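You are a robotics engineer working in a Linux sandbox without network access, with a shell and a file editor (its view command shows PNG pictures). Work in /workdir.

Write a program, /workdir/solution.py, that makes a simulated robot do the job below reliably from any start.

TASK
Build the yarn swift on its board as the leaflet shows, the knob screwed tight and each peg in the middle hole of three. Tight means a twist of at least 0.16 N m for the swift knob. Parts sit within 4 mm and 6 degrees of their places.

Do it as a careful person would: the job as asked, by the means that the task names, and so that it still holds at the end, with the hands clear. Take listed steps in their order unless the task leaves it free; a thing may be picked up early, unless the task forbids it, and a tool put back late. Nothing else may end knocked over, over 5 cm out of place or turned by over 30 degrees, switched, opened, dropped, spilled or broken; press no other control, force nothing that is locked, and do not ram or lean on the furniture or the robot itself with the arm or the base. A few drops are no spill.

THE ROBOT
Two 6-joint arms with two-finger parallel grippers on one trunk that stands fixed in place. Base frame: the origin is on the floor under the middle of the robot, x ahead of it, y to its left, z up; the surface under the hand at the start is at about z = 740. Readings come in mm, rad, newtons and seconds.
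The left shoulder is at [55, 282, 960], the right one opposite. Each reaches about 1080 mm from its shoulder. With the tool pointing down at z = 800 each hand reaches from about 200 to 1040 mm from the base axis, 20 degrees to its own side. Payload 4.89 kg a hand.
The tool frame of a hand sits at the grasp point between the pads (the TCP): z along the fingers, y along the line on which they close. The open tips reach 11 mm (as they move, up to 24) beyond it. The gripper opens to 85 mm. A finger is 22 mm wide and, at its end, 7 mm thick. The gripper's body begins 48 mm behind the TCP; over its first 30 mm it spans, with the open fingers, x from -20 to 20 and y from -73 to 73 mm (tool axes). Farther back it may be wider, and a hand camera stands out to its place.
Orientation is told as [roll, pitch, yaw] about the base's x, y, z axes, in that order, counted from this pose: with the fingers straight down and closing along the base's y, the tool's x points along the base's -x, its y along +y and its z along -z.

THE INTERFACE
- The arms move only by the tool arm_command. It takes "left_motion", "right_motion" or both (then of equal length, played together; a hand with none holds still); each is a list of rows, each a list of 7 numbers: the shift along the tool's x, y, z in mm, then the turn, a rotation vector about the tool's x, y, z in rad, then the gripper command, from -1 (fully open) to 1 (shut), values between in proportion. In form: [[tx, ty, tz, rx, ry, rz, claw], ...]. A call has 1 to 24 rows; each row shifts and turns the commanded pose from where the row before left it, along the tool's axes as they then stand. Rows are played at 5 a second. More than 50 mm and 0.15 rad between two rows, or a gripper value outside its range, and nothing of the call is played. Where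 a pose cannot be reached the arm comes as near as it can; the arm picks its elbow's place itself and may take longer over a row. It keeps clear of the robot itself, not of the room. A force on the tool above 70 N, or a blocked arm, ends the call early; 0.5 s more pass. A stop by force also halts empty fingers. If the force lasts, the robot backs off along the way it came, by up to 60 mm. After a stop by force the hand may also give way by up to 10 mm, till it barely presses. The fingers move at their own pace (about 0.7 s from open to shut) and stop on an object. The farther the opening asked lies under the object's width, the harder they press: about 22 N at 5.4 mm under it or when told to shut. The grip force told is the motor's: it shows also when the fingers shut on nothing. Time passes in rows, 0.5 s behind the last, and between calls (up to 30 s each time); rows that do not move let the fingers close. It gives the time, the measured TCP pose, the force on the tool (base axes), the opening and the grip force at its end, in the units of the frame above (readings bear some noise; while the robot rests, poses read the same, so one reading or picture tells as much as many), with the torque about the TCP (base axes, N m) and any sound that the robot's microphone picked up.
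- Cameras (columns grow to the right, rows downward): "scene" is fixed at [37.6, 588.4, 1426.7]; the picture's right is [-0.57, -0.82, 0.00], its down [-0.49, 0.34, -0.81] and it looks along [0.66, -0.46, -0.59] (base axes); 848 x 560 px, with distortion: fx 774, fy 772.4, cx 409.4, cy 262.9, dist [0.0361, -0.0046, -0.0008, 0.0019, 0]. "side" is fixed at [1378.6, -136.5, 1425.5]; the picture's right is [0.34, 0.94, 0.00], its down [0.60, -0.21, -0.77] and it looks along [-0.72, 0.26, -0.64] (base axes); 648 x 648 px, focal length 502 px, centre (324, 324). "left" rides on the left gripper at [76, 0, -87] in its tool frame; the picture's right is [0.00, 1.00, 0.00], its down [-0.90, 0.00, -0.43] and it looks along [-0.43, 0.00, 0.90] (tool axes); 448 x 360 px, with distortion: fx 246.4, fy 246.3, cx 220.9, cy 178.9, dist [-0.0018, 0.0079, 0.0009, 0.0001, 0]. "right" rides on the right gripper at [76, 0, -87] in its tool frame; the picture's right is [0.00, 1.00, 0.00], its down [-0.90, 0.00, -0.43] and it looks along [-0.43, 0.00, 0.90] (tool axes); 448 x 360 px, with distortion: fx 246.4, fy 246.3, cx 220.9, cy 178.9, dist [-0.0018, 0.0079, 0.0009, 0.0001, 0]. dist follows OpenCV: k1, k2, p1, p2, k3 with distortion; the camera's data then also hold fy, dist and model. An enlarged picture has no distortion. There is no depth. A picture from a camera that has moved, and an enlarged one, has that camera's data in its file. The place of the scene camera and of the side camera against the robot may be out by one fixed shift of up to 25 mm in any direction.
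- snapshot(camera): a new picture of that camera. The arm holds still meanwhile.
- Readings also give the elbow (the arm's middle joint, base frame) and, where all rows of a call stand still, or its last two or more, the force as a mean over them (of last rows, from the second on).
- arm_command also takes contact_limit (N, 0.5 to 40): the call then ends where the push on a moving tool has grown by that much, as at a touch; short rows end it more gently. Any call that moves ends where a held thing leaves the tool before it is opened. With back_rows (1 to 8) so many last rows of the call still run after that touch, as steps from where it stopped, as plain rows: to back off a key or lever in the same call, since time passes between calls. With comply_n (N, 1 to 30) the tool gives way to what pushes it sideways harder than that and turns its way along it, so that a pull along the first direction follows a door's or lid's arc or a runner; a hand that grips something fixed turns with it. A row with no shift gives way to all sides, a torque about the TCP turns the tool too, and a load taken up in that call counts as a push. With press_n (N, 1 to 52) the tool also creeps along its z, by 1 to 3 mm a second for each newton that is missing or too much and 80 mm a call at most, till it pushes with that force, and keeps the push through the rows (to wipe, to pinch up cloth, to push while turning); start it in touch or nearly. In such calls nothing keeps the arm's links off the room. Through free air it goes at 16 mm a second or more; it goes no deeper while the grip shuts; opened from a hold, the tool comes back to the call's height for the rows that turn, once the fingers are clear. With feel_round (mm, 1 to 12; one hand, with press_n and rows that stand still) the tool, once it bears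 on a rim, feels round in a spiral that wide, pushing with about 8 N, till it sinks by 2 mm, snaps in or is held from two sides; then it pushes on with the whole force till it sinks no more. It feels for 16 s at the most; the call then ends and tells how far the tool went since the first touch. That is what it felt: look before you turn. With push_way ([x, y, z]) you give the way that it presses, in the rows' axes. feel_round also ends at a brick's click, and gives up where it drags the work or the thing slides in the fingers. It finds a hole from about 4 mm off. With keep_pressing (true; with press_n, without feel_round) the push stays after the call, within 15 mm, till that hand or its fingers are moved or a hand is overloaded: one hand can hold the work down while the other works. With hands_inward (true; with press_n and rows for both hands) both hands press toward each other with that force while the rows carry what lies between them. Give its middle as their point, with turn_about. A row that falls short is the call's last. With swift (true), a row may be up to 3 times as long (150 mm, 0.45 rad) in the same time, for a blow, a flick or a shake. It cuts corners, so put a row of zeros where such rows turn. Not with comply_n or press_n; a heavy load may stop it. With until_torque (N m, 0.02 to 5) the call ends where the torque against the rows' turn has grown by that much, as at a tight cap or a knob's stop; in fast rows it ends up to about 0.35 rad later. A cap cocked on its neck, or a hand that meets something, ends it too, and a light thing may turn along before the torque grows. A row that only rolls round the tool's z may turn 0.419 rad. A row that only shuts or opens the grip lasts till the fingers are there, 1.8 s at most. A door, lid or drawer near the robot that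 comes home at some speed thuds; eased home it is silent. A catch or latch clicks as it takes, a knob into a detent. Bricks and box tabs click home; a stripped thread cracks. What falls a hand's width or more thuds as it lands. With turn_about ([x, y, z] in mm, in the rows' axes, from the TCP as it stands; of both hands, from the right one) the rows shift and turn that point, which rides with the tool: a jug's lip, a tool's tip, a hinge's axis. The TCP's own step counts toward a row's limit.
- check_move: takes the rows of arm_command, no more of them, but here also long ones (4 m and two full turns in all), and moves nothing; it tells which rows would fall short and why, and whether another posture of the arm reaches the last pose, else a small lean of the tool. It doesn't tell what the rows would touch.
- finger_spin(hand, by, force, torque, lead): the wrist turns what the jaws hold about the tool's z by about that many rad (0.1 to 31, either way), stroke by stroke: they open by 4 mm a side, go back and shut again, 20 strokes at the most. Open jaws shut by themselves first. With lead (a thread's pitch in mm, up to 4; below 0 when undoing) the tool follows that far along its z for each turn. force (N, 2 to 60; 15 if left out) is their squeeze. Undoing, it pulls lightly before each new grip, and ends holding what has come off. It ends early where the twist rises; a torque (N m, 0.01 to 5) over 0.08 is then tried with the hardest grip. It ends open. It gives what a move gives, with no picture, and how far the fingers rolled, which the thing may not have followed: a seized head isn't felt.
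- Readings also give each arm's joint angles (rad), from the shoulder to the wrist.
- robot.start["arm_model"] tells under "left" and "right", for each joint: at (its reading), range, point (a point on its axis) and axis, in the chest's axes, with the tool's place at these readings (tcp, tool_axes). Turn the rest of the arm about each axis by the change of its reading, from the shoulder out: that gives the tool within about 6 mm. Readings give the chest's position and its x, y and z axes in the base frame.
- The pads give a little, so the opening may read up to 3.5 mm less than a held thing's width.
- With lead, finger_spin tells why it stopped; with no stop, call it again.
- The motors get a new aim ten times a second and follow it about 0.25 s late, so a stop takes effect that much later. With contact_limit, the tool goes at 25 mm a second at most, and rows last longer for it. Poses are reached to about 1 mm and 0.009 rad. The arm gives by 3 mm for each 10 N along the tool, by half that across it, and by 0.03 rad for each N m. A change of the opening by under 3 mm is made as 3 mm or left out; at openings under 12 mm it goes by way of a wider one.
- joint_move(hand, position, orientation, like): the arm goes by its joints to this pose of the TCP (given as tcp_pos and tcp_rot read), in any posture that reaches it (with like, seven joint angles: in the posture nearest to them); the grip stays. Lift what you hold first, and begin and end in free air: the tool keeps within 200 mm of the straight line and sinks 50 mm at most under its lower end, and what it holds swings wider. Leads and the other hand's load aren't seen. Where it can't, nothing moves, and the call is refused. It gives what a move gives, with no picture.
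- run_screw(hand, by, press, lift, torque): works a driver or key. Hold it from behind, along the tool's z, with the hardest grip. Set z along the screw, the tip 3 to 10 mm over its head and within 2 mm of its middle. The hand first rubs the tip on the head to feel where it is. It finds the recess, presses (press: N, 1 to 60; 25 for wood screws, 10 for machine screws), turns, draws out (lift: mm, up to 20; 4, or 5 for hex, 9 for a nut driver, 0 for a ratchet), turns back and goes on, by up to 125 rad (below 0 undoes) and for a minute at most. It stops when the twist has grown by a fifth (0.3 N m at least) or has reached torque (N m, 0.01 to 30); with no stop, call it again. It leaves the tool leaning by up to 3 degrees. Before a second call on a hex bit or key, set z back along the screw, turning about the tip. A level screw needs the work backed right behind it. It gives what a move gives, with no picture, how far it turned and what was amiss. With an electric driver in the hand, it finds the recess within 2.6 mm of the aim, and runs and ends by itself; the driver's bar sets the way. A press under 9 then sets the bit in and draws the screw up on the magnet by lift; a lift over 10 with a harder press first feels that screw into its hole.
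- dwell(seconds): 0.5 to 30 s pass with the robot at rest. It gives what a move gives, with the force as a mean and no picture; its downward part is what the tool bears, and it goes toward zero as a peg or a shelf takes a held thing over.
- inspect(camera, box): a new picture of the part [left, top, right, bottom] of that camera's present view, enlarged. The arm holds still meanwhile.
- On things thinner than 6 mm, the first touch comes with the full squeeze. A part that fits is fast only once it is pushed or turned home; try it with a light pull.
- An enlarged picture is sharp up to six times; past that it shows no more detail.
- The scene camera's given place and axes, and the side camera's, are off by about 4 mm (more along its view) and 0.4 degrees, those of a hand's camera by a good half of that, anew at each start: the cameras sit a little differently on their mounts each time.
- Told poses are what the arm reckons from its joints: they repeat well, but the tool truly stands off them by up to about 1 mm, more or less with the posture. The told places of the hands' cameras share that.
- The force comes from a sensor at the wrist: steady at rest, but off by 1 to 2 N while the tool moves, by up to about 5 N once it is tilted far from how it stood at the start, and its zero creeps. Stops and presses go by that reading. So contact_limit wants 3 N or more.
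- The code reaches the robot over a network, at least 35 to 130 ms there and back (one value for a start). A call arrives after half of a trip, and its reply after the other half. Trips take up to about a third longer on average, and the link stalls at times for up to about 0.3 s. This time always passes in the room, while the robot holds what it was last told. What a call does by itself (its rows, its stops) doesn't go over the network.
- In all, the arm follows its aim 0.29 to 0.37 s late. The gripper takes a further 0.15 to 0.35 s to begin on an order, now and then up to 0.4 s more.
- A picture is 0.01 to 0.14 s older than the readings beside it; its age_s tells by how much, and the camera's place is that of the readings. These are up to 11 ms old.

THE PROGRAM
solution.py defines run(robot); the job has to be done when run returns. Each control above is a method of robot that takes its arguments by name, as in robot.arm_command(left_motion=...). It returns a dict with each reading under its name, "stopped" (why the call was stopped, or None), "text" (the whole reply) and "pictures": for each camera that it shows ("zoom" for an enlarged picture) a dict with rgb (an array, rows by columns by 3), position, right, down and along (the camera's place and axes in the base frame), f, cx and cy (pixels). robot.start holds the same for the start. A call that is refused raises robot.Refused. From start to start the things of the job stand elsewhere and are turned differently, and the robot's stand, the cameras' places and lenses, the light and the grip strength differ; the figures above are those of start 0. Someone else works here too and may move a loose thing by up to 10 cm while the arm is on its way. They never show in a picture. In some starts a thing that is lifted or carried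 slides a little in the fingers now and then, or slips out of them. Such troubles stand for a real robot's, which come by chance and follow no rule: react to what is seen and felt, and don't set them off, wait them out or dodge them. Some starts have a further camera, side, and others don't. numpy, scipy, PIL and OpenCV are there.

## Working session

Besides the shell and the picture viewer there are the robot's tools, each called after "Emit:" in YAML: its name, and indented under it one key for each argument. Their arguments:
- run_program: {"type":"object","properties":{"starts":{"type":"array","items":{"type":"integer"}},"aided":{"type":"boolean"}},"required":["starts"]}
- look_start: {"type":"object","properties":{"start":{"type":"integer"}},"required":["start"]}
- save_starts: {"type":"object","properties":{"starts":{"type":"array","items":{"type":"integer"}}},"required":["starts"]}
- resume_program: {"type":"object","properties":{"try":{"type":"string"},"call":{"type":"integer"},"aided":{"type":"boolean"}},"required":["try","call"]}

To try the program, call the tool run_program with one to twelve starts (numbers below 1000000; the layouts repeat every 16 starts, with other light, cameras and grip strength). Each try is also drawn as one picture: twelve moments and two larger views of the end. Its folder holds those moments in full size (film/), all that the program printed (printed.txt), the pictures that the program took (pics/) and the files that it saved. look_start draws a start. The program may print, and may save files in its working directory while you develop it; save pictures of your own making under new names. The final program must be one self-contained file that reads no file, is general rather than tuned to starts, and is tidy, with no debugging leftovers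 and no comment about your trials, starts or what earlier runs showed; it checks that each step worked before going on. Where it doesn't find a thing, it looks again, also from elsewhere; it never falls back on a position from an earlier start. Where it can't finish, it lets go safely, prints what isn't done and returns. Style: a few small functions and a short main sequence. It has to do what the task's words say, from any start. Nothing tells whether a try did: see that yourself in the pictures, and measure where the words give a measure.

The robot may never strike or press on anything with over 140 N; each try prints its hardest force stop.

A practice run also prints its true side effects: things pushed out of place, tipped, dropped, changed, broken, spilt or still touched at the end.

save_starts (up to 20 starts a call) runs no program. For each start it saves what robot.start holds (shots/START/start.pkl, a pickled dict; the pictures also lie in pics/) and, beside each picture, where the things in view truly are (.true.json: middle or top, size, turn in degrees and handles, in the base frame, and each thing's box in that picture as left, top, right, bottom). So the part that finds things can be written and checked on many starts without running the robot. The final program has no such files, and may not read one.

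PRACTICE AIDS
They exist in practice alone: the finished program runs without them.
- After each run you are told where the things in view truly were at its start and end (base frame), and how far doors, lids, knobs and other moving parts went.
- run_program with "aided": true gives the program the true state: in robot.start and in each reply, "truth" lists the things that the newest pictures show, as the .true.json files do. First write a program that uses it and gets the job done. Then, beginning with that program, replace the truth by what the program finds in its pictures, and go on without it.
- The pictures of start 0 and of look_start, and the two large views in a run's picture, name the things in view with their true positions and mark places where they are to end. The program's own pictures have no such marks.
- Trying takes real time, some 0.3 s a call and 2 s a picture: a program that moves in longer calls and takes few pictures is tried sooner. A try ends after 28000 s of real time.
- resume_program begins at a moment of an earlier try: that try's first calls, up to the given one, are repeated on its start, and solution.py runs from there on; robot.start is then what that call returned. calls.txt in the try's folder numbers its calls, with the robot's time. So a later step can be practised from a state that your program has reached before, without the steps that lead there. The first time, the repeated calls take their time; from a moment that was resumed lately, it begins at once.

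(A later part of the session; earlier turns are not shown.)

```bash
cd /workdir && sed -n 1,470p solution.py
```

```text
"""Build the yarn swift: washer, pale arm, dark arm, knob, four pegs.

Each part is found by fitting its shape to the hand cameras' pictures, looked at again before
it is gripped and while it is held, and checked once it is in place.
Lengths are in mm, angles in degrees; a pose is a 4 x 4 matrix in the base frame.
"""
import collections
import contextlib
import functools
import itertools

import cv2
import numpy as np
from scipy.spatial import ConvexHull
from scipy.spatial.transform import Rotation

X, Y, Z = np.eye(3)


class Trouble(Exception):
    """A step went wrong in a way that a fresh look and another try may mend."""


# ---------------------------------------------------------------- poses

def unit(v):
    return v / np.maximum(np.linalg.norm(v, axis=-1, keepdims=True), 1e-9)


def frame(rotation=np.eye(3), position=(0, 0, 0)):
    pose = np.eye(4)
    pose[:3, :3], pose[:3, 3] = rotation, position
    return pose


def shift(x=0, y=0, z=0):
    return frame(position=(x, y, z))


def turn(axis, degrees):
    return frame(Rotation.from_rotvec(np.radians(degrees) * np.asarray(axis)).as_matrix())


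def inverse(pose):
    return frame(pose[:3, :3].T, -pose[:3, :3].T @ pose[:3, 3])


def carry(pose, points):
    return (np.reshape(points, (-1, 3)) @ pose[:3, :3].T + pose[:3, 3]).reshape(np.shape(points))


def angle(a, b):
    return np.degrees(np.arccos(np.clip(unit(a) @ unit(b), -1, 1)))


def distance(a, b):
    return np.linalg.norm(a[:3, 3] - b[:3, 3])


def heading_of(pose):
    return np.degrees(np.arctan2(pose[1, 0], pose[0, 0]))


def swing(a, b):
    """The least turn that takes direction a to direction b."""
    return turn(unit(np.cross(a, b) + 1e-7 * X), angle(a, b))


def moved_onto(pose, like, axis):
    """The place of pose and one of its axes, turned about that axis to be as near to like as it can."""
    return frame((swing(like[:3, axis], pose[:3, axis]) @ like)[:3, :3], pose[:3, 3])


def spin_of(pose):
    return Rotation.from_matrix(pose[:3, :3]).as_rotvec()


# ---------------------------------------------------------------- shapes

class Solid:
    """A convex piece of one tint, or a hole's mouth: its faces, and points along its edges."""

    def __init__(self, corners, tint, hollow=False):
        self.corners, self.tint, self.hollow = np.array(corners, float), tint, hollow
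        self.middle = self.corners.mean(0)
        self.radius = np.linalg.norm(self.corners - self.middle, axis=1).max()
        hull = ConvexHull(self.corners)
        self.faces = np.unique(hull.equations.round(3), axis=0)
        edges = []
        for i, k in itertools.product(range(len(hull.simplices)), range(3)):
            j = hull.neighbors[i, k]
            one, other = hull.equations[[i, j], :3]
            if j > i and one @ other < 0.99999:
                a, b = self.corners[np.delete(hull.simplices[i], k)]
                count = round(np.linalg.norm(b - a) / 1.5 + 0.2)
                edges += [(a + (b - a) * (n + 0.5) / count, unit(b - a), one, other) for n in range(count)]
        self.points, self.tangents, *self.sides = np.array(edges).transpose(1, 0, 2)

    def outline(self, eye):
        """Points of the silhouette seen from eye, and the way off the material at each."""
        rays = self.points - eye
        one, other = ((rays * side).sum(1) < 0 for side in self.sides)
        on = one != other
        out = unit(np.cross(self.tangents[on], rays[on]))
        out *= np.sign((out * (self.points[on] - self.middle)).sum(1, keepdims=True))
        return self.points[on], -out if self.hollow else out

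    def touches(self, points):
        return (points @ self.faces[:, :3].T + self.faces[:, 3]).max(1) < (-np.inf if self.hollow else 0.1)

    def hides(self, eye, points, margin=0.0):
        """Which points lie behind this piece, grown by margin, as seen from eye."""
        rays, centre = unit(points - eye), self.middle - eye
        near = (centre @ centre - (rays @ centre) ** 2 < self.radius ** 2) & (not self.hollow)
        rate = rays[near] @ self.faces[:, :3].T
        depth = (margin - self.faces @ [*eye, 1]) / np.where(abs(rate) < 1e-9, 1e-9, rate)
        enter = np.where(rate < 0, depth, 0).max(1)
        leave = np.where(rate >= 0, depth, np.inf).min(1)
        near[near] = (enter < leave) & (enter < np.linalg.norm(points[near] - eye, axis=1) - 1)
        return near


def block(xs, ys, zs, tint=None):
    return Solid(list(itertools.product(xs, ys, zs)), tint)


def turned(profile, tint=None, sides=24, x=0, hollow=False):
    """A round piece about z, from (radius, height) pairs."""
    around = np.arange(sides) * 2 * np.pi / sides
    return Solid([(x + r * np.cos(a), r * np.sin(a), z) for r, z in profile for a in around], tint, hollow)


def bore(radius, z, tint, x=0):
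    return turned([(radius, z - 0.02), (radius, z + 0.02)], tint, 20, x, hollow=True)


ARM_END = 210 * X


def swift_arm(tint, notch_up):
    middle = (-9, 0) if notch_up else (0, 9)
    bars = [block((14.2 * s, 210 * s), (-14, 14), (-9, 9), tint) for s in (1, -1)]
    holes = [bore(4.3, 8, tint, s * x) for x in (110, 150, 190) for s in (1, -1)]
    return [*bars, block((-14.2, 14.2), (-14, 14), middle, tint), bore(5.4, middle[1] - 1, tint), *holes]


def pad(side):
    corner = [(7 + 4 * np.cos(a), 7 + 4 * np.sin(a)) for a in np.linspace(0, np.pi / 2, 4)]
    rim = [(s * x, z) for x, z in [*corner, (11, -26.5)] for s in (1, -1)]
    return Solid([(x, side * y, z) for x, z in rim for y in (42.6, 44.1)], 'black')


# The loose parts, about their middles, standing as they do in the finished swift.
WASHER = [turned([(20, -5), (20, 5)], 'white', 48), bore(5.3, 4, 'white')]
PALE_ARM = swift_arm('pale', notch_up=True)
DARK_ARM = swift_arm('dark', notch_up=False)
KNOB = [turned([(9, -2), (15.4, 0), (15.8, 13), (13, 16)], 'black', 32),
        turned([(8.7, -16), (8.7, -2)], 'pale'), bore(3, -16, 'pale')]
PEG = [turned([(6.4, 30), (9, 34.7), (9, 39.2), (7.8, 41.5), (4, 43.5)], 'purple'),
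       turned([(6.75, -25), (6.3, 32)], 'purple'),
       turned([(8, -27.5), (8, -21), (6.7, -19)], 'purple'),
       turned([(3, -43.7), (4, -42.7), (4, -26)], 'pale', 16)]

# The base and its board, about the foot of the spindle's axis, x away from the robot.
BASE = [turned([(79.85, 0), (79.85, 15.4), (74, 22)], 'pale', 96),
        turned([(5, 22), (5, 50)]), turned([(3, 50), (3, 63)])]
FIXTURES = [piece for s in (1, -1) for piece in (block((-89, 19), (256 * s, 284 * s), (0, 18), 'teal'),
                                                 block((82 * s, 90 * s), (-13, 13), (0, 8), 'teal'),
                                                 block((-13, 13), (82 * s, 90 * s), (0, 8), 'teal'))]
BOARD_THICKNESS = 12
SLAB = [block((-215, 115), (-340, 340), (-BOARD_THICKNESS, 0))]
LEAFLET_ROOM = [block((x, 500), (y, 600), (0, z)) for x, y, z in ((160, 50, 60), (185, 50, 140), (235, -10, 270))]

PADS = [pad(1), pad(-1)]


def tip_length(opening):
    """How far the fingertips reach beyond the TCP."""
    return np.sqrt(57 ** 2 - (opening / 2 - 6) ** 2) - 32.7


@functools.lru_cache
def gripper(opening):
    """The hand in its tool frame, as boxes and as a cloud of points."""
    half, tip = opening / 2, tip_length(opening)
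    boxes = [((-21, 21), (-74, 74), (-78, -47)), ((-42, 42), (-66, 66), (-170, -78)),
             ((42, 100), (-26, 26), (-125, -74))]
    for s in (1, -1):
        boxes += [((-7, 7), (s * half, s * (half + 7.5)), (tip - 3, tip)),
                  ((-11, 11), (s * half, s * (half + 7.5)), (tip - 38, tip - 2)),
                  ((-11, 11), (s * (half + 7), s * (half + 14)), (tip - 38, tip - 13)),
                  ((-20, 20), (s * (half + 1), s * (half + 30)), (-48, tip - 36))]
    cloud = [point for box in boxes
             for point in itertools.product(*(np.linspace(a, b, int(abs(b - a) / 9) + 2) for a, b in box))]
    return [block(*box) for box in boxes[:1] + boxes[3:]], np.array(cloud)


class Relief:
    """The height of the bench at every spot, in cells of 2 mm, with each thing widened by margin."""

    def __init__(self, things, table, margin=2):
        heights = np.full((900, 700), table, np.float32)
        pieces = [carry(pose, solid.corners) for solids, pose in things for solid in solids if not solid.hollow]
        for corners in sorted(pieces, key=lambda corners: corners[:, 2].max()):
            cv2.fillConvexPoly(heights, cv2.convexHull(self.cells(corners)), float(corners[:, 2].max()))
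        self.heights = cv2.dilate(heights, cv2.getStructuringElement(cv2.MORPH_ELLIPSE, (margin + 1, margin + 1)))

    @staticmethod
    def cells(points):
        return np.clip(np.rint(points[:, :2] / 2) + (0, 450), 0, (699, 899)).astype(np.int32)

    def under(self, points):
        """The points of the surface straight below these."""
        column, row = self.cells(points).T
        return np.column_stack([points[:, :2], self.heights[row, column]])

    def headroom(self, points):
        return (points - self.under(points))[:, 2].min()


# ---------------------------------------------------------------- seeing

HUES = {'pale': (68, 24), 'dark': (34, 20), 'purple': (-58, 35), 'teal': (178, 25)}


def likeness(rgb, tint):
    """How much each colour looks like the tint, from 0 to 1, in light or in shade."""
    light = rgb.mean(-1)
    red, green, blue = np.moveaxis(np.log(rgb + 6), -1, 0)
    chroma = red - green + 1j * (green - blue)
    vivid = np.clip((abs(chroma) - 0.1) / 0.18, 0, 1)
    if tint == 'white':
        return light / 255 * (1 - vivid)
    if tint == 'black':
        return np.clip(1.2 - light / 130, 0, 1) * np.clip(1.6 - 2 * abs(chroma), 0, 1)
    hue, spread = HUES[tint]
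    off_hue = (np.angle(chroma, deg=True) - hue + 180) % 360 - 180
    return vivid * np.exp(-(off_hue / spread) ** 2)


class View:
    """An undistorted picture with its camera's pose and the things known to stand in the way."""

    def __init__(self, picture, camera, screens=()):
        self.rgb = cv2.GaussianBlur(picture['rgb'].astype(np.float32), (0, 0), 0.8)
        self.focal, self.centre = picture['f'], np.array([picture['cx'], picture['cy']])
        self.camera, self.eye, self.screens = camera, camera[:3, 3], list(screens)

    def pixels(self, points):
        local = carry(inverse(self.camera), points)
        return (self.centre + self.focal * local[..., :2] / np.maximum(local[..., 2:], 1)).astype(np.float32)

    def read(self, image, points):
        at = self.pixels(points)
        return cv2.remap(image, at[..., 0], at[..., 1], cv2.INTER_LINEAR, borderMode=cv2.BORDER_REPLICATE)

    def grain(self, points):
        """The size of a pixel at these points."""
        return (points - self.eye) @ self.camera[:3, 2] / self.focal

    def shows(self, points, shape=None):
        """Which of these points of a shape are in the picture and not behind another thing."""
        at = self.pixels(points)
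        seen = ((at > 3) & (at < np.array(self.rgb.shape[1::-1]) - 4)).all(1)
        for solids, pose in self.screens:
            eye, local = carry(inverse(pose), self.eye), carry(inverse(pose), points)
            for solid in solids if solids is not shape else []:
                seen[seen] = ~solid.hides(eye, local[seen])
        return seen


def outline(solids, pose, eye, shows=None):
    """The shape's edges as seen from eye: points, ways off the material, tints, and weights.

    The weights give small pieces and holes a fair say beside long edges.
    """
    eye = carry(inverse(pose), eye)
    tinted = [solid for solid in solids if solid.tint]
    points, outs = zip(*(solid.outline(eye) for solid in tinted))
    owner = np.repeat(np.arange(len(tinted)), [len(line) for line in points])
    points, outs = np.vstack(points), np.vstack(outs)
    keep = shows(carry(pose, points), solids) if shows else np.ones(len(points), bool)
    holes = np.array([solid.hollow for solid in tinted])[owner]
    for solid in solids:
        test = keep & np.array([other is not solid for other in tinted])[owner]
        seam = solid.touches(points[test]) & ~holes[test]
        keep[test] = ~seam & ~solid.hides(eye, points[test] + 0.3 * outs[test], -0.7)
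    owner = owner[keep]
    weights = 1 / np.sqrt(np.bincount(owner)[owner] + 10)
    tints = np.array([solid.tint for solid in tinted])[owner]
    return carry(pose, points[keep]), outs[keep] @ pose[:3, :3].T, tints, weights


def edges(view, points, outs, tints, reach):
    """How far off each outline point the picture's edge lies, and how clear it is (0 to 1)."""
    grain = view.grain(points)
    step = np.maximum(grain * 0.7, reach / 14)
    ticks = np.arange(-20, 21)
    colours = view.read(view.rgb, points[:, None] + (step[:, None] * ticks)[..., None] * outs[:, None])
    like = np.zeros(colours.shape[:2])
    for tint in set(tints):
        like[tints == tint] = likeness(colours[tints == tint], tint)
    jump = np.linalg.norm(colours[:, 5:-3] - colours[:, 3:-5], axis=2)
    contrast = np.linalg.norm(colours[:, 7:-1] - colours[:, 1:-7], axis=2) / (colours[:, 4:-4].mean(2) + 25)
    clear = np.tanh(contrast / 0.25) * np.sqrt(like[:, :-8] * (1 - 0.8 * like[:, 8:]))
    peak = (jump[:, 1:-1] >= jump[:, :-2]) & (jump[:, 1:-1] > jump[:, 2:])
    offset = step[:, None] * ticks[5:-5]
    near = np.exp(-(offset / np.maximum(reach, 2 * grain)[:, None]) ** 2)
    best = (peak * (clear * np.sqrt(jump))[:, 1:-1] * near).argmax(1)
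    row = np.arange(len(points))
    before, top, after = (jump[row, best + n] for n in range(3))
    fine = np.clip((after - before) / (2 * np.maximum(2 * top - before - after, 1e-6)), -1, 1)
    return offset[row, best] + fine * step, clear[row, best + 1] * peak[row, best]


def fit(solids, pose, view, reach=5.0, slack=(5, 5, 5, 6, 6, 6), axes=np.eye(3)):
    """Pull the shape onto the picture's edges. Gives its pose and the share of its outline found.

    slack is how far it may be from the pose given, along and about axes.
    """
    to_axes = np.kron(np.eye(2), axes.T)
    stiffness = to_axes.T / np.array([*slack[:3], *np.radians(slack[3:])]) ** 2 @ to_axes
    moved = np.zeros(6)
    for reach in np.geomspace(reach, 0.7, 7):
        points, outs, tints, weights = outline(solids, pose, view.eye, view.shows)
        if len(points) < 20:
            return pose, 0.0
        gap, clear = edges(view, points, outs, tints, reach)
        lever, grain = np.hstack([outs, np.cross(points - pose[:3, 3], outs)]), view.grain(points)
        noise, change = 0.2 * reach + 0.7 * grain, np.zeros(6)
        for width in (4, 2, 1, 1):
            trust = 2.5 * weights * clear / (1 + ((gap - lever @ change) / (width * noise)) ** 2) ** 2 / noise ** 2
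            change = np.linalg.solve(lever.T * trust @ lever + stiffness, lever.T @ (trust * gap) - stiffness @ moved)
        moved += change
        pose = frame(Rotation.from_rotvec(change[3:]).as_matrix() @ pose[:3, :3], pose[:3, 3] + change[:3])
    found = np.clip(clear / 0.3, 0, 1) * (abs(gap - lever @ change) < 0.35 + grain)
    return pose, np.average(found, weights=weights / grain)


def best_fit(solids, guesses, view, enough=0.93, **how):
    best = None, -1.0
    for guess in guesses:
        best = max(best, fit(solids, guess, view, **how), key=lambda result: result[1])
        if best[1] >= enough:
            break
    return best


def search(solids, rests, ground, view):
    """Where the picture's colours suggest the shape, as (score, pose) pairs.

    rests are the poses in which it can lie on the origin; ground holds the points that it may lie on.
    """
    maps = {solid.tint: likeness(view.rgb, solid.tint) for solid in solids if solid.tint}
    inked = cv2.dilate(maps[solids[0].tint], np.ones((7, 7))) > 0.3
    ground = ground[view.shows(ground + rests[0][:3, 3])]
    ground = ground[inked[tuple(view.pixels(ground + rests[0][:3, 3]).astype(int).T[::-1])]]
    patch_size = max(120, 4 * solids[0].radius)
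    patches, patch_of = np.unique(ground[:, :2] // patch_size, axis=0, return_inverse=True)
    results = []
    for patch, rest in itertools.product(range(len(patches)), rests):
        spots = ground[patch_of.ravel() == patch]
        middle = spots.mean(0)
        points, outs, tints, weights = outline(solids, shift(*middle) @ rest, view.eye)
        for count in (16, 110):
            picks = np.searchsorted(weights.cumsum(), (np.arange(count) + 0.5) / count * weights.sum())
            score = np.zeros(len(spots))
            for tint in set(tints[picks]):
                pick = picks[tints[picks] == tint]
                probes = (spots - middle)[:, None] + points[pick]
                inner, outer = (view.read(maps[tint], probes + way * outs[pick]) for way in (-3.5, 3.5))
                score += (inner - outer).sum(1) / count
            order = np.argsort(-score)[:250]
            spots, score = spots[order], score[order]
        apart = np.flatnonzero(np.linalg.norm(spots - spots[0], axis=1) > 30)
        results += [(score[n], shift(*spots[n]) @ rest) for n in [0, *apart[:1]]]
    return results


# ---------------------------------------------------------------- the hands

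OPEN = 85
WRIST_BALL = np.array([(x, y, -np.sqrt(46 ** 2 - x * x - y * y))
                       for x, y in itertools.product(range(-44, 45, 11), repeat=2) if np.hypot(x, y) < 46])


def camera_pose(picture):
    return frame(np.column_stack([picture[key] for key in ('right', 'down', 'along')]), picture['position'])


class Hand:
    """One arm with its gripper and camera. load is the kind of part it holds, at pose held in the tool."""

    def __init__(self, robot, name):
        self.robot, self.name, self.side = robot, name, 1 if name == 'left' else -1
        self.shoulder = np.add(robot.start['chest position'], robot.start['arm_model'][name]['point'][0])
        self.home = shift(450, 420 * self.side, 1100) @ turn(Y, 180)
        self.lens = robot.start['pictures'][name]
        self.note(robot.start)
        self.mount = self.told_mount = inverse(self.pose) @ camera_pose(self.lens)
        self.opening, self.load, self.held = OPEN, None, None

    def note(self, reply):
        rotation = Rotation.from_euler('xyz', reply[f'{self.name}_tcp_rot']).as_matrix()
        self.pose = frame(rotation, reply[f'{self.name}_tcp_pos']) @ turn(Y, 180)
        self.width, self.twist = reply[f'{self.name}_gripper_width'], reply[f'{self.name}_moment'][2]

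    def joints(self, position, pointing):
        """Where the three wrist joints stand, from the tool backward."""
        last = position - 242 * pointing
        dx, dy, _ = (last - self.shoulder).T
        heading = np.arctan2(dy, dx) + self.side * np.arcsin(134 / np.hypot(dx, dy))
        across = np.transpose([-np.sin(heading), np.cos(heading), 0 * heading])
        middle = last - 100 * unit(np.cross(pointing, across))
        return last, middle, middle + self.side * 134 * across

    def strain(self, poses):
        """How awkward each of these tool poses is for the arm; infinite where it can't take it."""
        x, y, z, position = np.moveaxis(poses[:, :3], 2, 0)
        last, middle, first = self.joints(position, z)
        stretch = np.linalg.norm(first - self.shoulder, axis=1)
        roll = np.degrees(np.arccos((x * unit(middle - last)).sum(1).clip(-1, 1)))
        askew = abs((z * unit(middle - first)).sum(1))
        cost = (stretch / 300 + np.maximum(stretch - 795, 0) / 15 + (roll / 150) ** 2
                + angle(z, -Z) / 30 + 3 * abs(y[:, 2]))
        return np.where((stretch < 814.5) & (roll < 168) & (askew < 0.85), cost, np.inf)

    def posture(self, pose):
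        """A tool pose as its place, the way it points and the roll of the last joint."""
        last, middle, _ = self.joints(pose[:3, 3], pose[:3, 2])
        x, y, _ = (middle - last) @ pose[:3, :3]
        return np.array([*pose[:3, 3], *pose[:3, 2], np.arctan2(-y, x)])

    def pose_in(self, posture):
        """The tool pose of a posture, drawn in toward the shoulder if it is out of reach."""
        position, z = posture[:3], unit(posture[3:6])
        for _ in range(4):
            last, middle, first = self.joints(position, z)
            excess = max(np.linalg.norm(first - self.shoulder) - 815.5, 0)
            position = position - excess * unit((first - self.shoulder) * (1, 1, 0))
        x = carry(turn(z, np.degrees(posture[6])), unit(middle - last))
        return frame(np.column_stack([x, np.cross(z, x), z]), position)

    def within_reach(self, pose):
        return self.pose_in(self.posture(pose))

    def line(self, start, end):
        """Tool poses from one posture to another."""
        span = np.linalg.norm((end - start) / (35, 35, 35, 0.12, 0.12, 0.12, 0.13))
        return [self.pose_in(posture) for posture in np.linspace(start, end, int(span) + 2)]

    def body(self, pose, opening):
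        """Points of the gripper, the wrist and the forearm's end, with the tool at pose."""
        last, middle, first = self.joints(pose[:3, 3], pose[:3, 2])
        chain = [last + 60 * pose[:3, 2], last, middle, first, first + 200 * unit(self.shoulder - first)]
        centres = np.vstack([np.linspace(a, b, 4) for a, b in itertools.pairwise(chain)])
        return np.vstack([carry(pose, gripper(round(opening))[1]), *(centres[:, None] + WRIST_BALL)])

    def play(self, poses, stride=40, **guard):
        """Take the tool through these poses. Tells why, if it was stopped on the way."""
        rows, claw = [], 1 - 2 * self.opening / OPEN
        for start, end in itertools.pairwise([self.pose, *poses, poses[-1]]):
            step, spin = (inverse(start) @ end)[:3, 3], spin_of(inverse(start) @ end)
            count = int(max(np.linalg.norm(step) / stride, np.linalg.norm(spin) / 0.148)) + 1
            rows += [[*Rotation.from_rotvec(-spin * n / count).apply(step / count), *spin / count, claw]
                     for n in range(count)]
        for n in range(0, len(rows), 24):
            reply = self.robot.arm_command(**{f'{self.name}_motion': np.array(rows[n:n + 24]).tolist()}, **guard)
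            self.note(reply)
            if reply['stopped']:
```

View /workdir/runs/038_start7009/film.png

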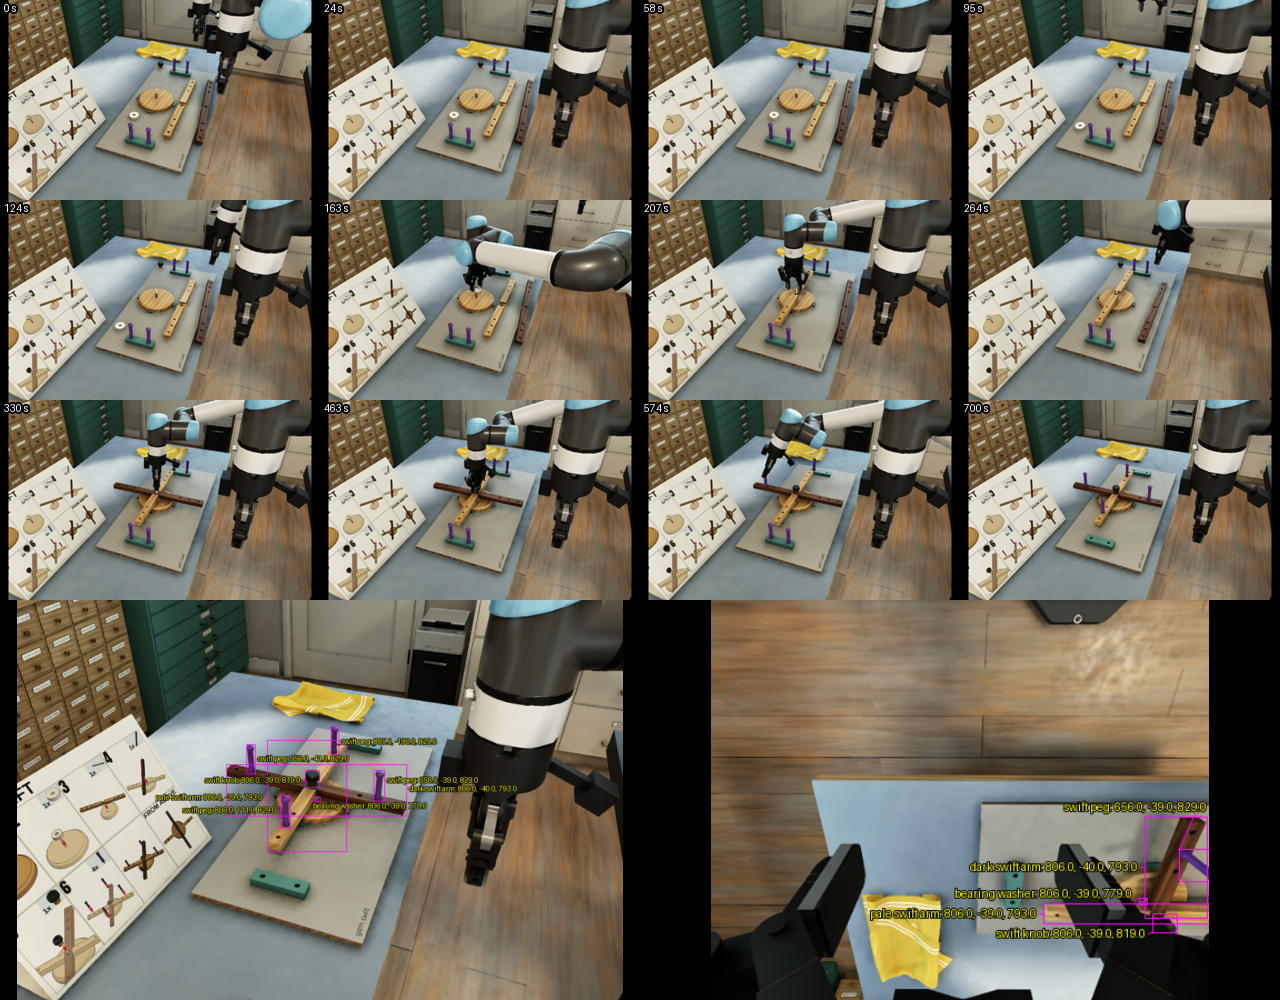

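```bash
cd /workdir && sed -n 470,900p solution.py
```

```text
            if reply['stopped']:
                return reply['stopped'].split(';')[0]
        return None

    def move(self, *poses, stride=40):
        stopped = self.play(poses, stride)
        if stopped or distance(self.pose, poses[-1]) > 12:
            raise Trouble(stopped or f'the {self.name} hand fell short of its goal')

    def glide(self, goal):
        self.move(*self.line(self.posture(self.pose), self.posture(goal))[1:])

    def lift(self, height):
        self.move(self.within_reach(shift(z=height) @ self.pose), stride=12)

    def jaws(self, opening):
        self.opening = opening
        self.play([self.pose])

    def burden(self):
        """The shape and pose of what the hand holds, as a list of one or none."""
        return [(self.load.solids, self.pose @ self.held)] if self.load else []

    def holding(self):
        self.play([self.pose])
        return self.load is not None and self.width > self.load.width / 3

    def look(self, points=None, screens=()):
        """A view through the hand's camera, enlarged to take in these points."""
        size = np.array(self.lens['rgb'].shape[1::-1])
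        at = np.array([0 * size, size]) if points is None else View(self.lens, self.pose @ self.mount).pixels(points)
        low, high = np.clip([at.min(0) - 8, at.max(0) + 8], 0, size)
        half = size / 2 * max(*(high - low) / size, 1 / 6)
        middle = np.clip((low + high) / 2, half, size - half)
        box = np.rint([*middle - half, *middle + half]).astype(int).tolist()
        picture = self.robot.inspect(camera=self.name, box=box)['pictures']['zoom']
        self.pose = camera_pose(picture) @ inverse(self.told_mount)
        return View(picture, self.pose @ self.mount, [(gripper(round(self.width))[0], self.pose), *screens])

    def calibrate(self):
        """Correct the camera's place on the hand by where it sees the open pads. Tells if it saw them."""
        view = self.look(carry(self.pose, np.vstack([solid.corners for solid in PADS])))
        view.screens = []
        guesses = [self.pose @ shift(*offset) for offset in itertools.product((-2, 2), (-2, 2), (-3, 0, 3))]
        pads, _ = best_fit(PADS, guesses, view, enough=0.97, reach=3, slack=(4, 4, 4, 0.2, 0.2, 0.2))
        pads, score = fit(PADS, pads, view, reach=1, slack=(3, 3, 3, 0.2, 0.2, 0.2))
        if score > 0.85:
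            self.mount = inverse(pads) @ view.camera
        return score > 0.85


# ---------------------------------------------------------------- the bench

WORK_AREA = shift(800, 0, 750)
VIEWPOINTS = [(x, y * s, z, yaw * s) for x, y, z, yaw in
              ((-175, 190, 440, 0), (-60, 260, 340, -70), (-110, 70, 300, 25)) for s in (1, -1)]
TABLE_EDGE = -255
MEETING_PLACE = shift(590, 0, 930)
KNOB_HOME = shift(z=67)
STAND_OFF = 45
HOVER = 14
LEANS = sorted({s * lean for s in (1, -1) for lean in (0, 5, 10, 15, 25, 35, 45, 65, 90, 115, 135, 140, 150)})


class Kind:
    """A sort of part. loose holds where they were seen, seats the places on the swift still to fill.

    entry is how far above its seat it first meets the swift. It is gripped across one of the widths
    at one of the spots, and can lie tipped over by one of the tilts.
    """

    def __init__(self, name, solids, seats, entry, widths, spots, tilts=(0,)):
        self.name, self.solids, self.entry, self.spots = name, solids, entry, spots
        self.seats, self.filled, self.loose = seats, [], []
        self.widths, self.width, self.opening, self.tilts = widths, widths[0], widths[0] + 13, tilts
        self.points = np.vstack([solid.points[::3] for solid in solids])
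        self.round = np.ptp(self.points[:, 0]) < 100
        rolls = [0] if self.round else sorted({s * tilt % 360 for tilt in tilts for s in (1, -1)})
        leans = [lean for lean in LEANS if abs(lean) < 50 + self.round * max(tilts)]
        depths = [13, 6, 3, 1] if self.round else [13, 6, 3, 1, -5]
        choices = list(itertools.product(spots, rolls, leans, depths))
        self.grips = np.array([shift(*spot) @ turn(X, roll) @ turn(Y, 180 + lean)
                               @ shift(z=depth - tip_length(self.width)) for spot, roll, lean, depth in choices])
        self.weakness = [6 / max(depth + 2, 0.2) + spots.index(spot) / 4 for spot, _, _, depth in choices]
        self.depths = np.array([depth for *_, depth in choices])

    def rests(self, step, tilts=()):
        """The poses in which it can lie on the origin, step degrees apart."""
        return [shift(z=-carry(turn(X, tilt), self.points)[:, 2].min()) @ turn(Z, yaw) @ turn(X, tilt)
                for tilt in (*self.tilts, *tilts)
                for yaw in range(0, 360 if tilt % 180 else 1 if self.round else 180, step)]

    def stances(self, pose):
        """The poses in which it looks the same as in this one, and offers the jaws a nearly level grip."""
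        if not self.round:
            return np.array([pose, pose @ turn(Z, 180)])
        pose = pose @ turn(Z, np.degrees(np.arctan2(pose[2, 1], pose[2, 0])))
        poses = np.array([pose @ turn(Z, spin) for spin in range(0, 360, 4 if abs(pose[2, 2]) > 0.8 else 15)])
        return poses[abs(poses[:, 2, 1]) < 0.6]

    def nearest_stance(self, pose, like):
        """The same place as pose, turned about the part's axis to be as near to like as it can."""
        if self.round:
            return moved_onto(pose, like, 2)
        return pose @ turn(Z, 0 if pose[:3, 0] @ like[:3, 0] > 0 else 180)


def parts_list():
    """The parts in the leaflet's order."""
    arm_spots = [(x, 0, 0) for x in (32, -32, 45, -45)]
    peg_seats = [turn(Z, yaw) @ shift(150, 0, 77.5) for yaw in (0, 90, -90, 180)]
    return [Kind('washer', WASHER, [shift(z=27)], 41, [40.3], [(0, 0, 0)]),
            Kind('pale arm', PALE_ARM, [shift(z=41) @ turn(Z, 90)], 31, [28, 18], arm_spots, (0, 90, 180)),
            Kind('dark arm', DARK_ARM, [shift(z=41)], 22, [28, 18], arm_spots, (0, 90, 180)),
            Kind('knob', KNOB, [shift(z=75)], 4, [31.4], [(0, 0, 5)], (0, 66, 90, 180)),
            Kind('peg', PEG, peg_seats, 16, [17.6], [(0, 0, 37)], (0, 89))]


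class Bench:
    """What is known of the scene: the board, the swift as built so far, the loose parts and the hands."""

    def __init__(self, robot):
        self.hands = [Hand(robot, 'left'), Hand(robot, 'right')]
        self.kinds, self.built = parts_list(), list(BASE)
        self.board = self.swift = WORK_AREA
        self.viewpoints, self.tried_grips = itertools.cycle(VIEWPOINTS), []

    def other(self, hand):
        return self.hands[hand is self.hands[0]]

    def screens(self):
        """What may hide a part from a camera."""
        return [(FIXTURES, self.board), (self.built, self.swift), *self.hands[0].burden(), *self.hands[1].burden()]

    def empty_seats(self):
        return [kind for kind in self.kinds for _ in kind.seats]

    def spin_to(self, heading):
        """How far the cross has to turn to stand at this heading on the board."""
        return (heading - heading_of(inverse(self.board) @ self.swift) + 90) % 180 - 90

    def build_in(self, kind, pose):
        """Count the part at pose as a piece of the swift from now on."""
        seat = kind.seats.pop(0)
        kind.filled.append(seat)
        kind.loose = [other for other in kind.loose if distance(other, pose) > 20]
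        if not kind.round:
            self.swift = self.swift @ turn(Z, (heading_of(pose) - heading_of(self.swift @ seat) + 90) % 180 - 90)
        seat = KNOB_HOME if kind.solids is KNOB else seat
        self.built += [Solid(carry(seat, solid.corners), solid.tint, solid.hollow) for solid in kind.solids]

    def relief(self, *more, margin=2, but=None):
        loose = [(kind.solids, pose) for kind in self.kinds for pose in kind.loose if pose is not but]
        things = [(SLAB + FIXTURES + LEAFLET_ROOM, self.board), (self.built, self.swift), *loose, *more]
        return Relief(things, self.board[2, 3] - BOARD_THICKNESS, margin)

    def ground(self):
        """The relief of what a loose part can lie on, and of the room that the leaflet takes."""
        return Relief([(SLAB + BASE[:1] + LEAFLET_ROOM[1:], self.board)], self.board[2, 3] - BOARD_THICKNESS, 0)

    def route(self, hand, goal):
        """The lowest way up, across and down to goal that keeps clear of everything."""
        def room(relief, pose):
            load = carry(pose @ hand.held, hand.load.points) if hand.load else np.empty((0, 3))
            return relief.headroom(np.vstack([hand.body(pose, max(hand.width, hand.opening)), load]))

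        tight, wide = (self.relief(*self.other(hand).burden(), margin=margin) for margin in (2, 20))
        start, end = hand.posture(hand.pose), hand.posture(hand.within_reach(goal))
        for height in min(start[2], end[2]) + np.arange(0, 400, 20):
            above = [np.array([*posture[:2], max(posture[2], height), *posture[3:]]) for posture in (start, end)]
            up, across, down = hand.line(start, above[0]), hand.line(*above), hand.line(end, above[1])
            if (all(room(wide, pose) > 15 for pose in across) and
                    all(room(tight, pose) > min(room(tight, leg[0]), 3) - 1 for leg in (up, down) for pose in leg)):
                return up[1:] + across + down[::-1]
        raise Trouble(f'there is no clear way for the {hand.name} hand')

    def travel(self, hand, goal):
        """Take one hand to goal, with the other out of its way unless it holds something."""
        other = self.other(hand)
        if not other.load and distance(other.pose, other.home) > 30:
            other.move(*self.route(other, other.home))
        hand.move(*self.route(hand, goal), stride=18 if hand.load else 40)

    def look_from(self, x, y, z, yaw):
        """Take the nearer hand, open, to this place over the board."""
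        hand = self.hands[int(y < 0)]
        self.travel(hand, self.board @ shift(x, y, z) @ turn(Z, yaw) @ turn(Y, 170))
        hand.jaws(OPEN)
        return hand

    def next_viewpoint(self):
        return self.look_from(*next(self.viewpoints))

    def visit(self, pose):
        """Take a hand to where a part at pose lies close before its camera and across the picture."""
        pose = inverse(self.board) @ pose
        try:
            return self.look_from(*pose[:2, 3], 260, heading_of(pose) % 180 - 90)
        except Trouble:
            return self.next_viewpoint()


# ---------------------------------------------------------------- choosing a grip

Plan = collections.namedtuple('Plan', 'cost hand grip start goal')


def cheapest(plans):
    return min((plan for plan in plans if plan.cost < np.inf), key=lambda plan: plan.cost, default=None)


def effort(hand, tools, kind):
    """The strain of gripping at each tool pose, with the way in and the way out."""
    ways = tools, tools @ shift(z=-STAND_OFF), shift(z=kind.entry + HOVER) @ tools
    return np.max([hand.strain(poses) for poses in ways], axis=0)


def holds(bench, kind, pose, choices, but=None):
    """For each (hand, grip number) that can hold a part at pose: its cost and the part's stance.

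    A grip like one that was tried before costs more.
    """
    tight, wide = (bench.relief(margin=margin, but=but) for margin in (4, 10))
    itself, cloud = Relief([(kind.solids, pose)], 0), gripper(round(kind.opening))[1]
    closing, backed = shift(z=tip_length(kind.width) - tip_length(kind.opening)), shift(z=-STAND_OFF)
    stances, ways = kind.stances(pose), {}
    for hand, number in choices:
        tools, best = stances @ kind.grips[number], np.inf
        costs = effort(hand, tools, kind) + sum(3 * np.exp(-(((tools - tried) / (1, 1, 1, 25)) ** 2).sum((1, 2)))
                                                for tried in bench.tried_grips)
        for n in np.argsort(costs):
            if costs[n] >= best:
                break
            around = carry(tools[n] @ closing, cloud)
            if min(tight.headroom(around), itself.headroom(around[cloud[:, 2] < -45])) > 1.5:
                body = np.vstack([hand.body(tools[n] @ offset, kind.opening) for offset in (closing, backed)])
                cost = costs[n] + max(-wide.headroom(body), 0) / 15
                if cost < best and tight.headroom(body) > 1.5:
                    best, ways[hand, number] = cost, (cost, stances[n])
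    return ways


def transfers(kind, here, there):
    """The plans that take a part from one place to another in a single grip."""
    return [Plan(here[way][0] + there[way][0] + kind.weakness[way[1]], way[0], kind.grips[way[1]],
                 here[way][1], there[way][1]) for way in here if way in there]


def free_places(bench, kind, but=None):
    """Poses on the board in which a part could be set down, with room for the fingers if possible."""
    spots = [(-120, 0), (-180, 0), (-140, 150), (-140, -150), (70, 170), (70, -170)]
    rests = kind.rests(45, tilts=[100] if kind.solids is KNOB else [])
    poses = [bench.board @ shift(*spot) @ rest for spot in spots for rest in rests]
    for relief in (bench.relief(margin=margin, but=but) for margin in (14, 2)):
        places = [pose for pose in poses if relief.headroom(carry(pose, kind.points)) > -1]
        if places:
            return places
    raise Trouble(f'there is no room for the {kind.name}')


def roll_of(grip):
    """How far round an arm a grip comes from: 0 from its top, 180 from its underside."""
    return abs(np.degrees(np.arctan2(grip[1, 2], -grip[2, 2])))


def detours(bench, kind, part, seat):
    """The plans that take a part to where it can be gripped better.

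    Those for an arm that has rolled over have no goal: it has to change hands.
    """
    here = holds(bench, kind, part, itertools.product(bench.hands, range(len(kind.grips))), part)
    if not kind.round and part[2, 2] < 0.7:
        return [plan._replace(goal=None) for plan in transfers(kind, here, here)
                if choose_meeting(bench, kind, plan.hand, plan.grip)]
    plans = []
    for place in free_places(bench, kind, part) if here else []:
        there = transfers(kind, here, holds(bench, kind, place, here, part))
        onward = there and transfers(kind, holds(bench, kind, place, seat, part), seat)
        rest = min((plan.cost for plan in onward), default=30 + angle(place[:3, 2], Z))
        plans += [plan._replace(cost=plan.cost + rest) for plan in there]
    return plans


def choose(bench, kind):
    """The best plan, if any, to take a loose part to the next seat, in one grip if that can be done."""
    sighted = [(hand, n) for hand in bench.hands for n, grip in enumerate(kind.grips)
               if angle(grip[:3, 2], -Z) < 50 and np.hypot(*(grip @ hand.mount)[:2, 3]) > 40]
    seats = [holds(bench, kind, bench.swift @ kind.seats[0], sighted, part) for part in kind.loose]
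    plans = [plan for part, seat in zip(kind.loose, seats)
             for plan in transfers(kind, holds(bench, kind, part, seat, part), seat)]
    return cheapest(plans or detours(bench, kind, kind.loose[0], seats[0]))


def choose_meeting(bench, kind, giver, given):
    """The plan, if any, by which the other hand takes an arm over, a quarter turn nearer to its top."""
    taker, across = bench.other(giver), MEETING_PLACE @ turn(Z, 90 * giver.side * np.sign(given[0, 3]))
    grips = [grip for grip in kind.grips[kind.depths == 6]
             if abs(grip[0, 2]) < 0.01 and 70 < roll_of(given) - roll_of(grip) < 110]
    plans = [Plan(effort(giver, pose @ given[None], kind)[0] + effort(taker, stance @ grip[None], kind)[0],
                  taker, grip, stance, pose)
             for pose in (across @ turn(X, roll) for roll in (45, 135, 225, 315))
             for stance, grip in itertools.product(kind.stances(pose), grips)
             if (stance @ grip)[1, 3] * taker.side > 40 and max((stance @ grip)[2, 2], (pose @ given)[2, 2]) < 0]
    return cheapest(plans)


def choose_slide(bench, kind, pose):
    """The shift that takes a part to where it leaves the jaws the most room."""
    def overlap(relief, points):
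        return np.maximum((relief.under(points) - points)[:, 2] - 3, 0).mean()

    reliefs = [bench.relief(margin=margin, but=pose) for margin in (0, 10, 20)]
    tools = np.vstack(kind.stances(pose)[::8, None] @ kind.grips[kind.depths == 6])
    jaws = [carry(tool, gripper(round(kind.opening))[1]) for tool in tools if tool[2, 2] < tools[:, 2, 2].min() + 0.01]
    points, rolling, slides = carry(pose, kind.points), np.cross(pose[:3, 2], Z) * kind.round, []
    for way in (carry(turn(Z, heading), X) for heading in range(0, 360, 15)):
        for step in np.outer(range(6, 61, 3), way):
            ahead = carry(inverse(bench.board), pose[:3, 3] + step)[0]
            if (overlap(reliefs[0], points + step) > overlap(reliefs[0], points) + 0.05
                    or ahead < TABLE_EDGE + 8 or abs(step @ rolling) > 16):
                break
            crowding = min(sum(overlap(relief, cloud + step) for relief in reliefs) for cloud in jaws)
            slides.append((20 * crowding + np.linalg.norm(step) / 100 + abs(ahead + 130) / 80, step))
    if not slides:
        raise Trouble(f'the {kind.name} is hemmed in')
    return min(slides, key=lambda slide: slide[0])[1]


def choose_touch(bench, kind, pose, step):
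    """The hand and tool pose that set the shut fingertips on a part, with room to slide it by step."""
    others = bench.relief(but=pose)
    spots = np.vstack([np.multiply(kind.spots[:2], share) for share in (1, 0.3, -0.6)])
    tops = Relief([(kind.solids, pose)], 0).under(carry(pose, spots))
    tools = np.array([shift(*top) @ turn(Z, yaw) @ turn(Y, 180 + lean) @ shift(z=-tip_length(0))
                      for top in tops for yaw in range(0, 360, 15) for lean in (0, 20, -20, 40, -40)])
    ways = [(cost, hand, tool) for hand in bench.hands
            for cost, tool in zip(effort(hand, tools, kind) + effort(hand, shift(*step) @ tools, kind), tools)]
    for cost, hand, tool in sorted(ways, key=lambda way: way[0]):
        if cost < np.inf and all(others.headroom(hand.body(end @ tool, 0)) > 0 for end in (shift(), shift(*step))):
            return hand, tool
    raise Trouble(f'the {kind.name} lies where no hand can get at it')


# ---------------------------------------------------------------- finding things

SURE, LIKELY, POSSIBLE = 0.87, 0.7, 0.42
LOOSELY = dict(reach=10, slack=(8, 8, 25, 15, 15, 15))


def grid(xs, ys, step):
    return np.mgrid[slice(*xs, step), slice(*ys, step), 0:1].reshape(3, -1).T


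def nudged(pose, *steps):
    """The pose itself, and then the same shifted by each step to all four sides."""
    return [pose] + [shift(*step * way) @ pose for step in steps for way in (X, Y, -X, -Y)]


def levelled(pose, height):
    return shift(*pose[:2, 3], height) @ turn(Z, heading_of(pose))


def calibrate(bench):
    """Measure where each camera sits on its hand; elsewhere, if the pads don't show from here."""
    for _ in VIEWPOINTS:
        if all(hand.mount is not hand.told_mount or hand.calibrate() for hand in bench.hands):
            return
        bench.next_viewpoint()
    raise Trouble('a camera does not show its pads')


def find_board(bench):
    """Find the base among the board's fixtures, from afar and then from close by."""
    shape, hand = BASE + FIXTURES, bench.next_viewpoint()
    view = hand.look()
    results = search(shape, [turn(Z, yaw) for yaw in range(-30, 31, 5)],
                     carry(WORK_AREA, grid((-300, 300), (-350, 350), 4)), view)
    guesses = [pose for _, pose in sorted(results, key=lambda result: -result[0])[:6]]
    board, score = best_fit(shape, guesses, view, reach=12, slack=(15, 15, 10, 0.3, 0.3, 5))
    if score < 0.6:
        raise Trouble('the board is not seen')
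    bench.board = bench.swift = levelled(board, board[2, 3])
    hand = bench.hands[int(board[1, 3] < 0)]
    bench.travel(hand, bench.board @ shift(-30, 0, 135) @ turn(Y, 180))
    base, score = fit(shape, bench.board, hand.look(), reach=8, slack=(6, 6, 6, 0.3, 0.3, 0.3))
    if score < 0.6:
        raise Trouble('the base is not between its stops')
    bench.board = bench.swift = levelled(base, base[2, 3])


def sight_swift(bench, view, spread):
    """Bring the swift's pose up to date; its cross may have spun by spread either way."""
    level = levelled(bench.swift, bench.board[2, 3])
    guesses = [level @ turn(Z, yaw) for yaw in sorted(range(-spread, spread + 1, 3), key=abs)]
    pose, score = best_fit(bench.built, guesses, view, enough=0.8, reach=4, slack=(1, 1, 0.7, 0.7, 0.7, 3))
    if score < 0.55:
        raise Trouble('the swift does not look as it should')
    bench.swift = pose


def sight(bench, hand, kind, pose, rolls=()):
    """Where a part that should be at pose truly is, seen from close by."""
    view = hand.look(carry(pose, kind.points), bench.screens())
    guesses = nudged(pose, 6) + [pose @ turn(X, roll) for roll in rolls]
    pose, score = best_fit(kind.solids, guesses, view, reach=5, slack=(5, 5, 1, 2, 2, 3))
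    if score < 0.45:
        raise Trouble(f'the {kind.name} is not where it should be')
    return pose


def look_alikes(pose, eye):
    """Poses of an arm that put its two ends in the same places of the picture as this one."""
    near, far = carry(pose, [-ARM_END, ARM_END]) - eye
    ends = [(near, far * ratio) for ratio in (1, 0.95, 1.05, 0.9, 1.11, 0.85, 1.18)]
    return [frame((swing(pose[:3, 0], b - a) @ pose)[:3, :3], eye + (a + b) * ARM_END[0] / np.linalg.norm(b - a))
            for a, b in ends]


def notch_shows(kind, pose, view):
    """How much an arm looks unlike plain wood where this pose has its notch open to the camera."""
    up, total = 1 if kind.solids is PALE_ARM else -1, 0
    for y, z, normal in [*((y, 9, Z) for y in (-10, -8.5, 8.5, 10)), (14, 5, Y), (-14, 5, -Y)]:
        line = carry(pose, [(x, y, z * up) for x in range(-24, 25, 2)])
        facing = pose[:3, :3] @ (normal * (1, 1, up)) @ unit(view.eye - line[12])
        if facing > 0 and view.shows(line).all():
            colours = np.log(view.read(view.rgb, line[None])[0] + 6)
            odd = [abs(colours[5:20] - beside.mean(0)).mean(1).max() for beside in (colours[:4], colours[-4:])]
            total += facing * (min(*odd, 0.55) - 0.25)
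    return total
```

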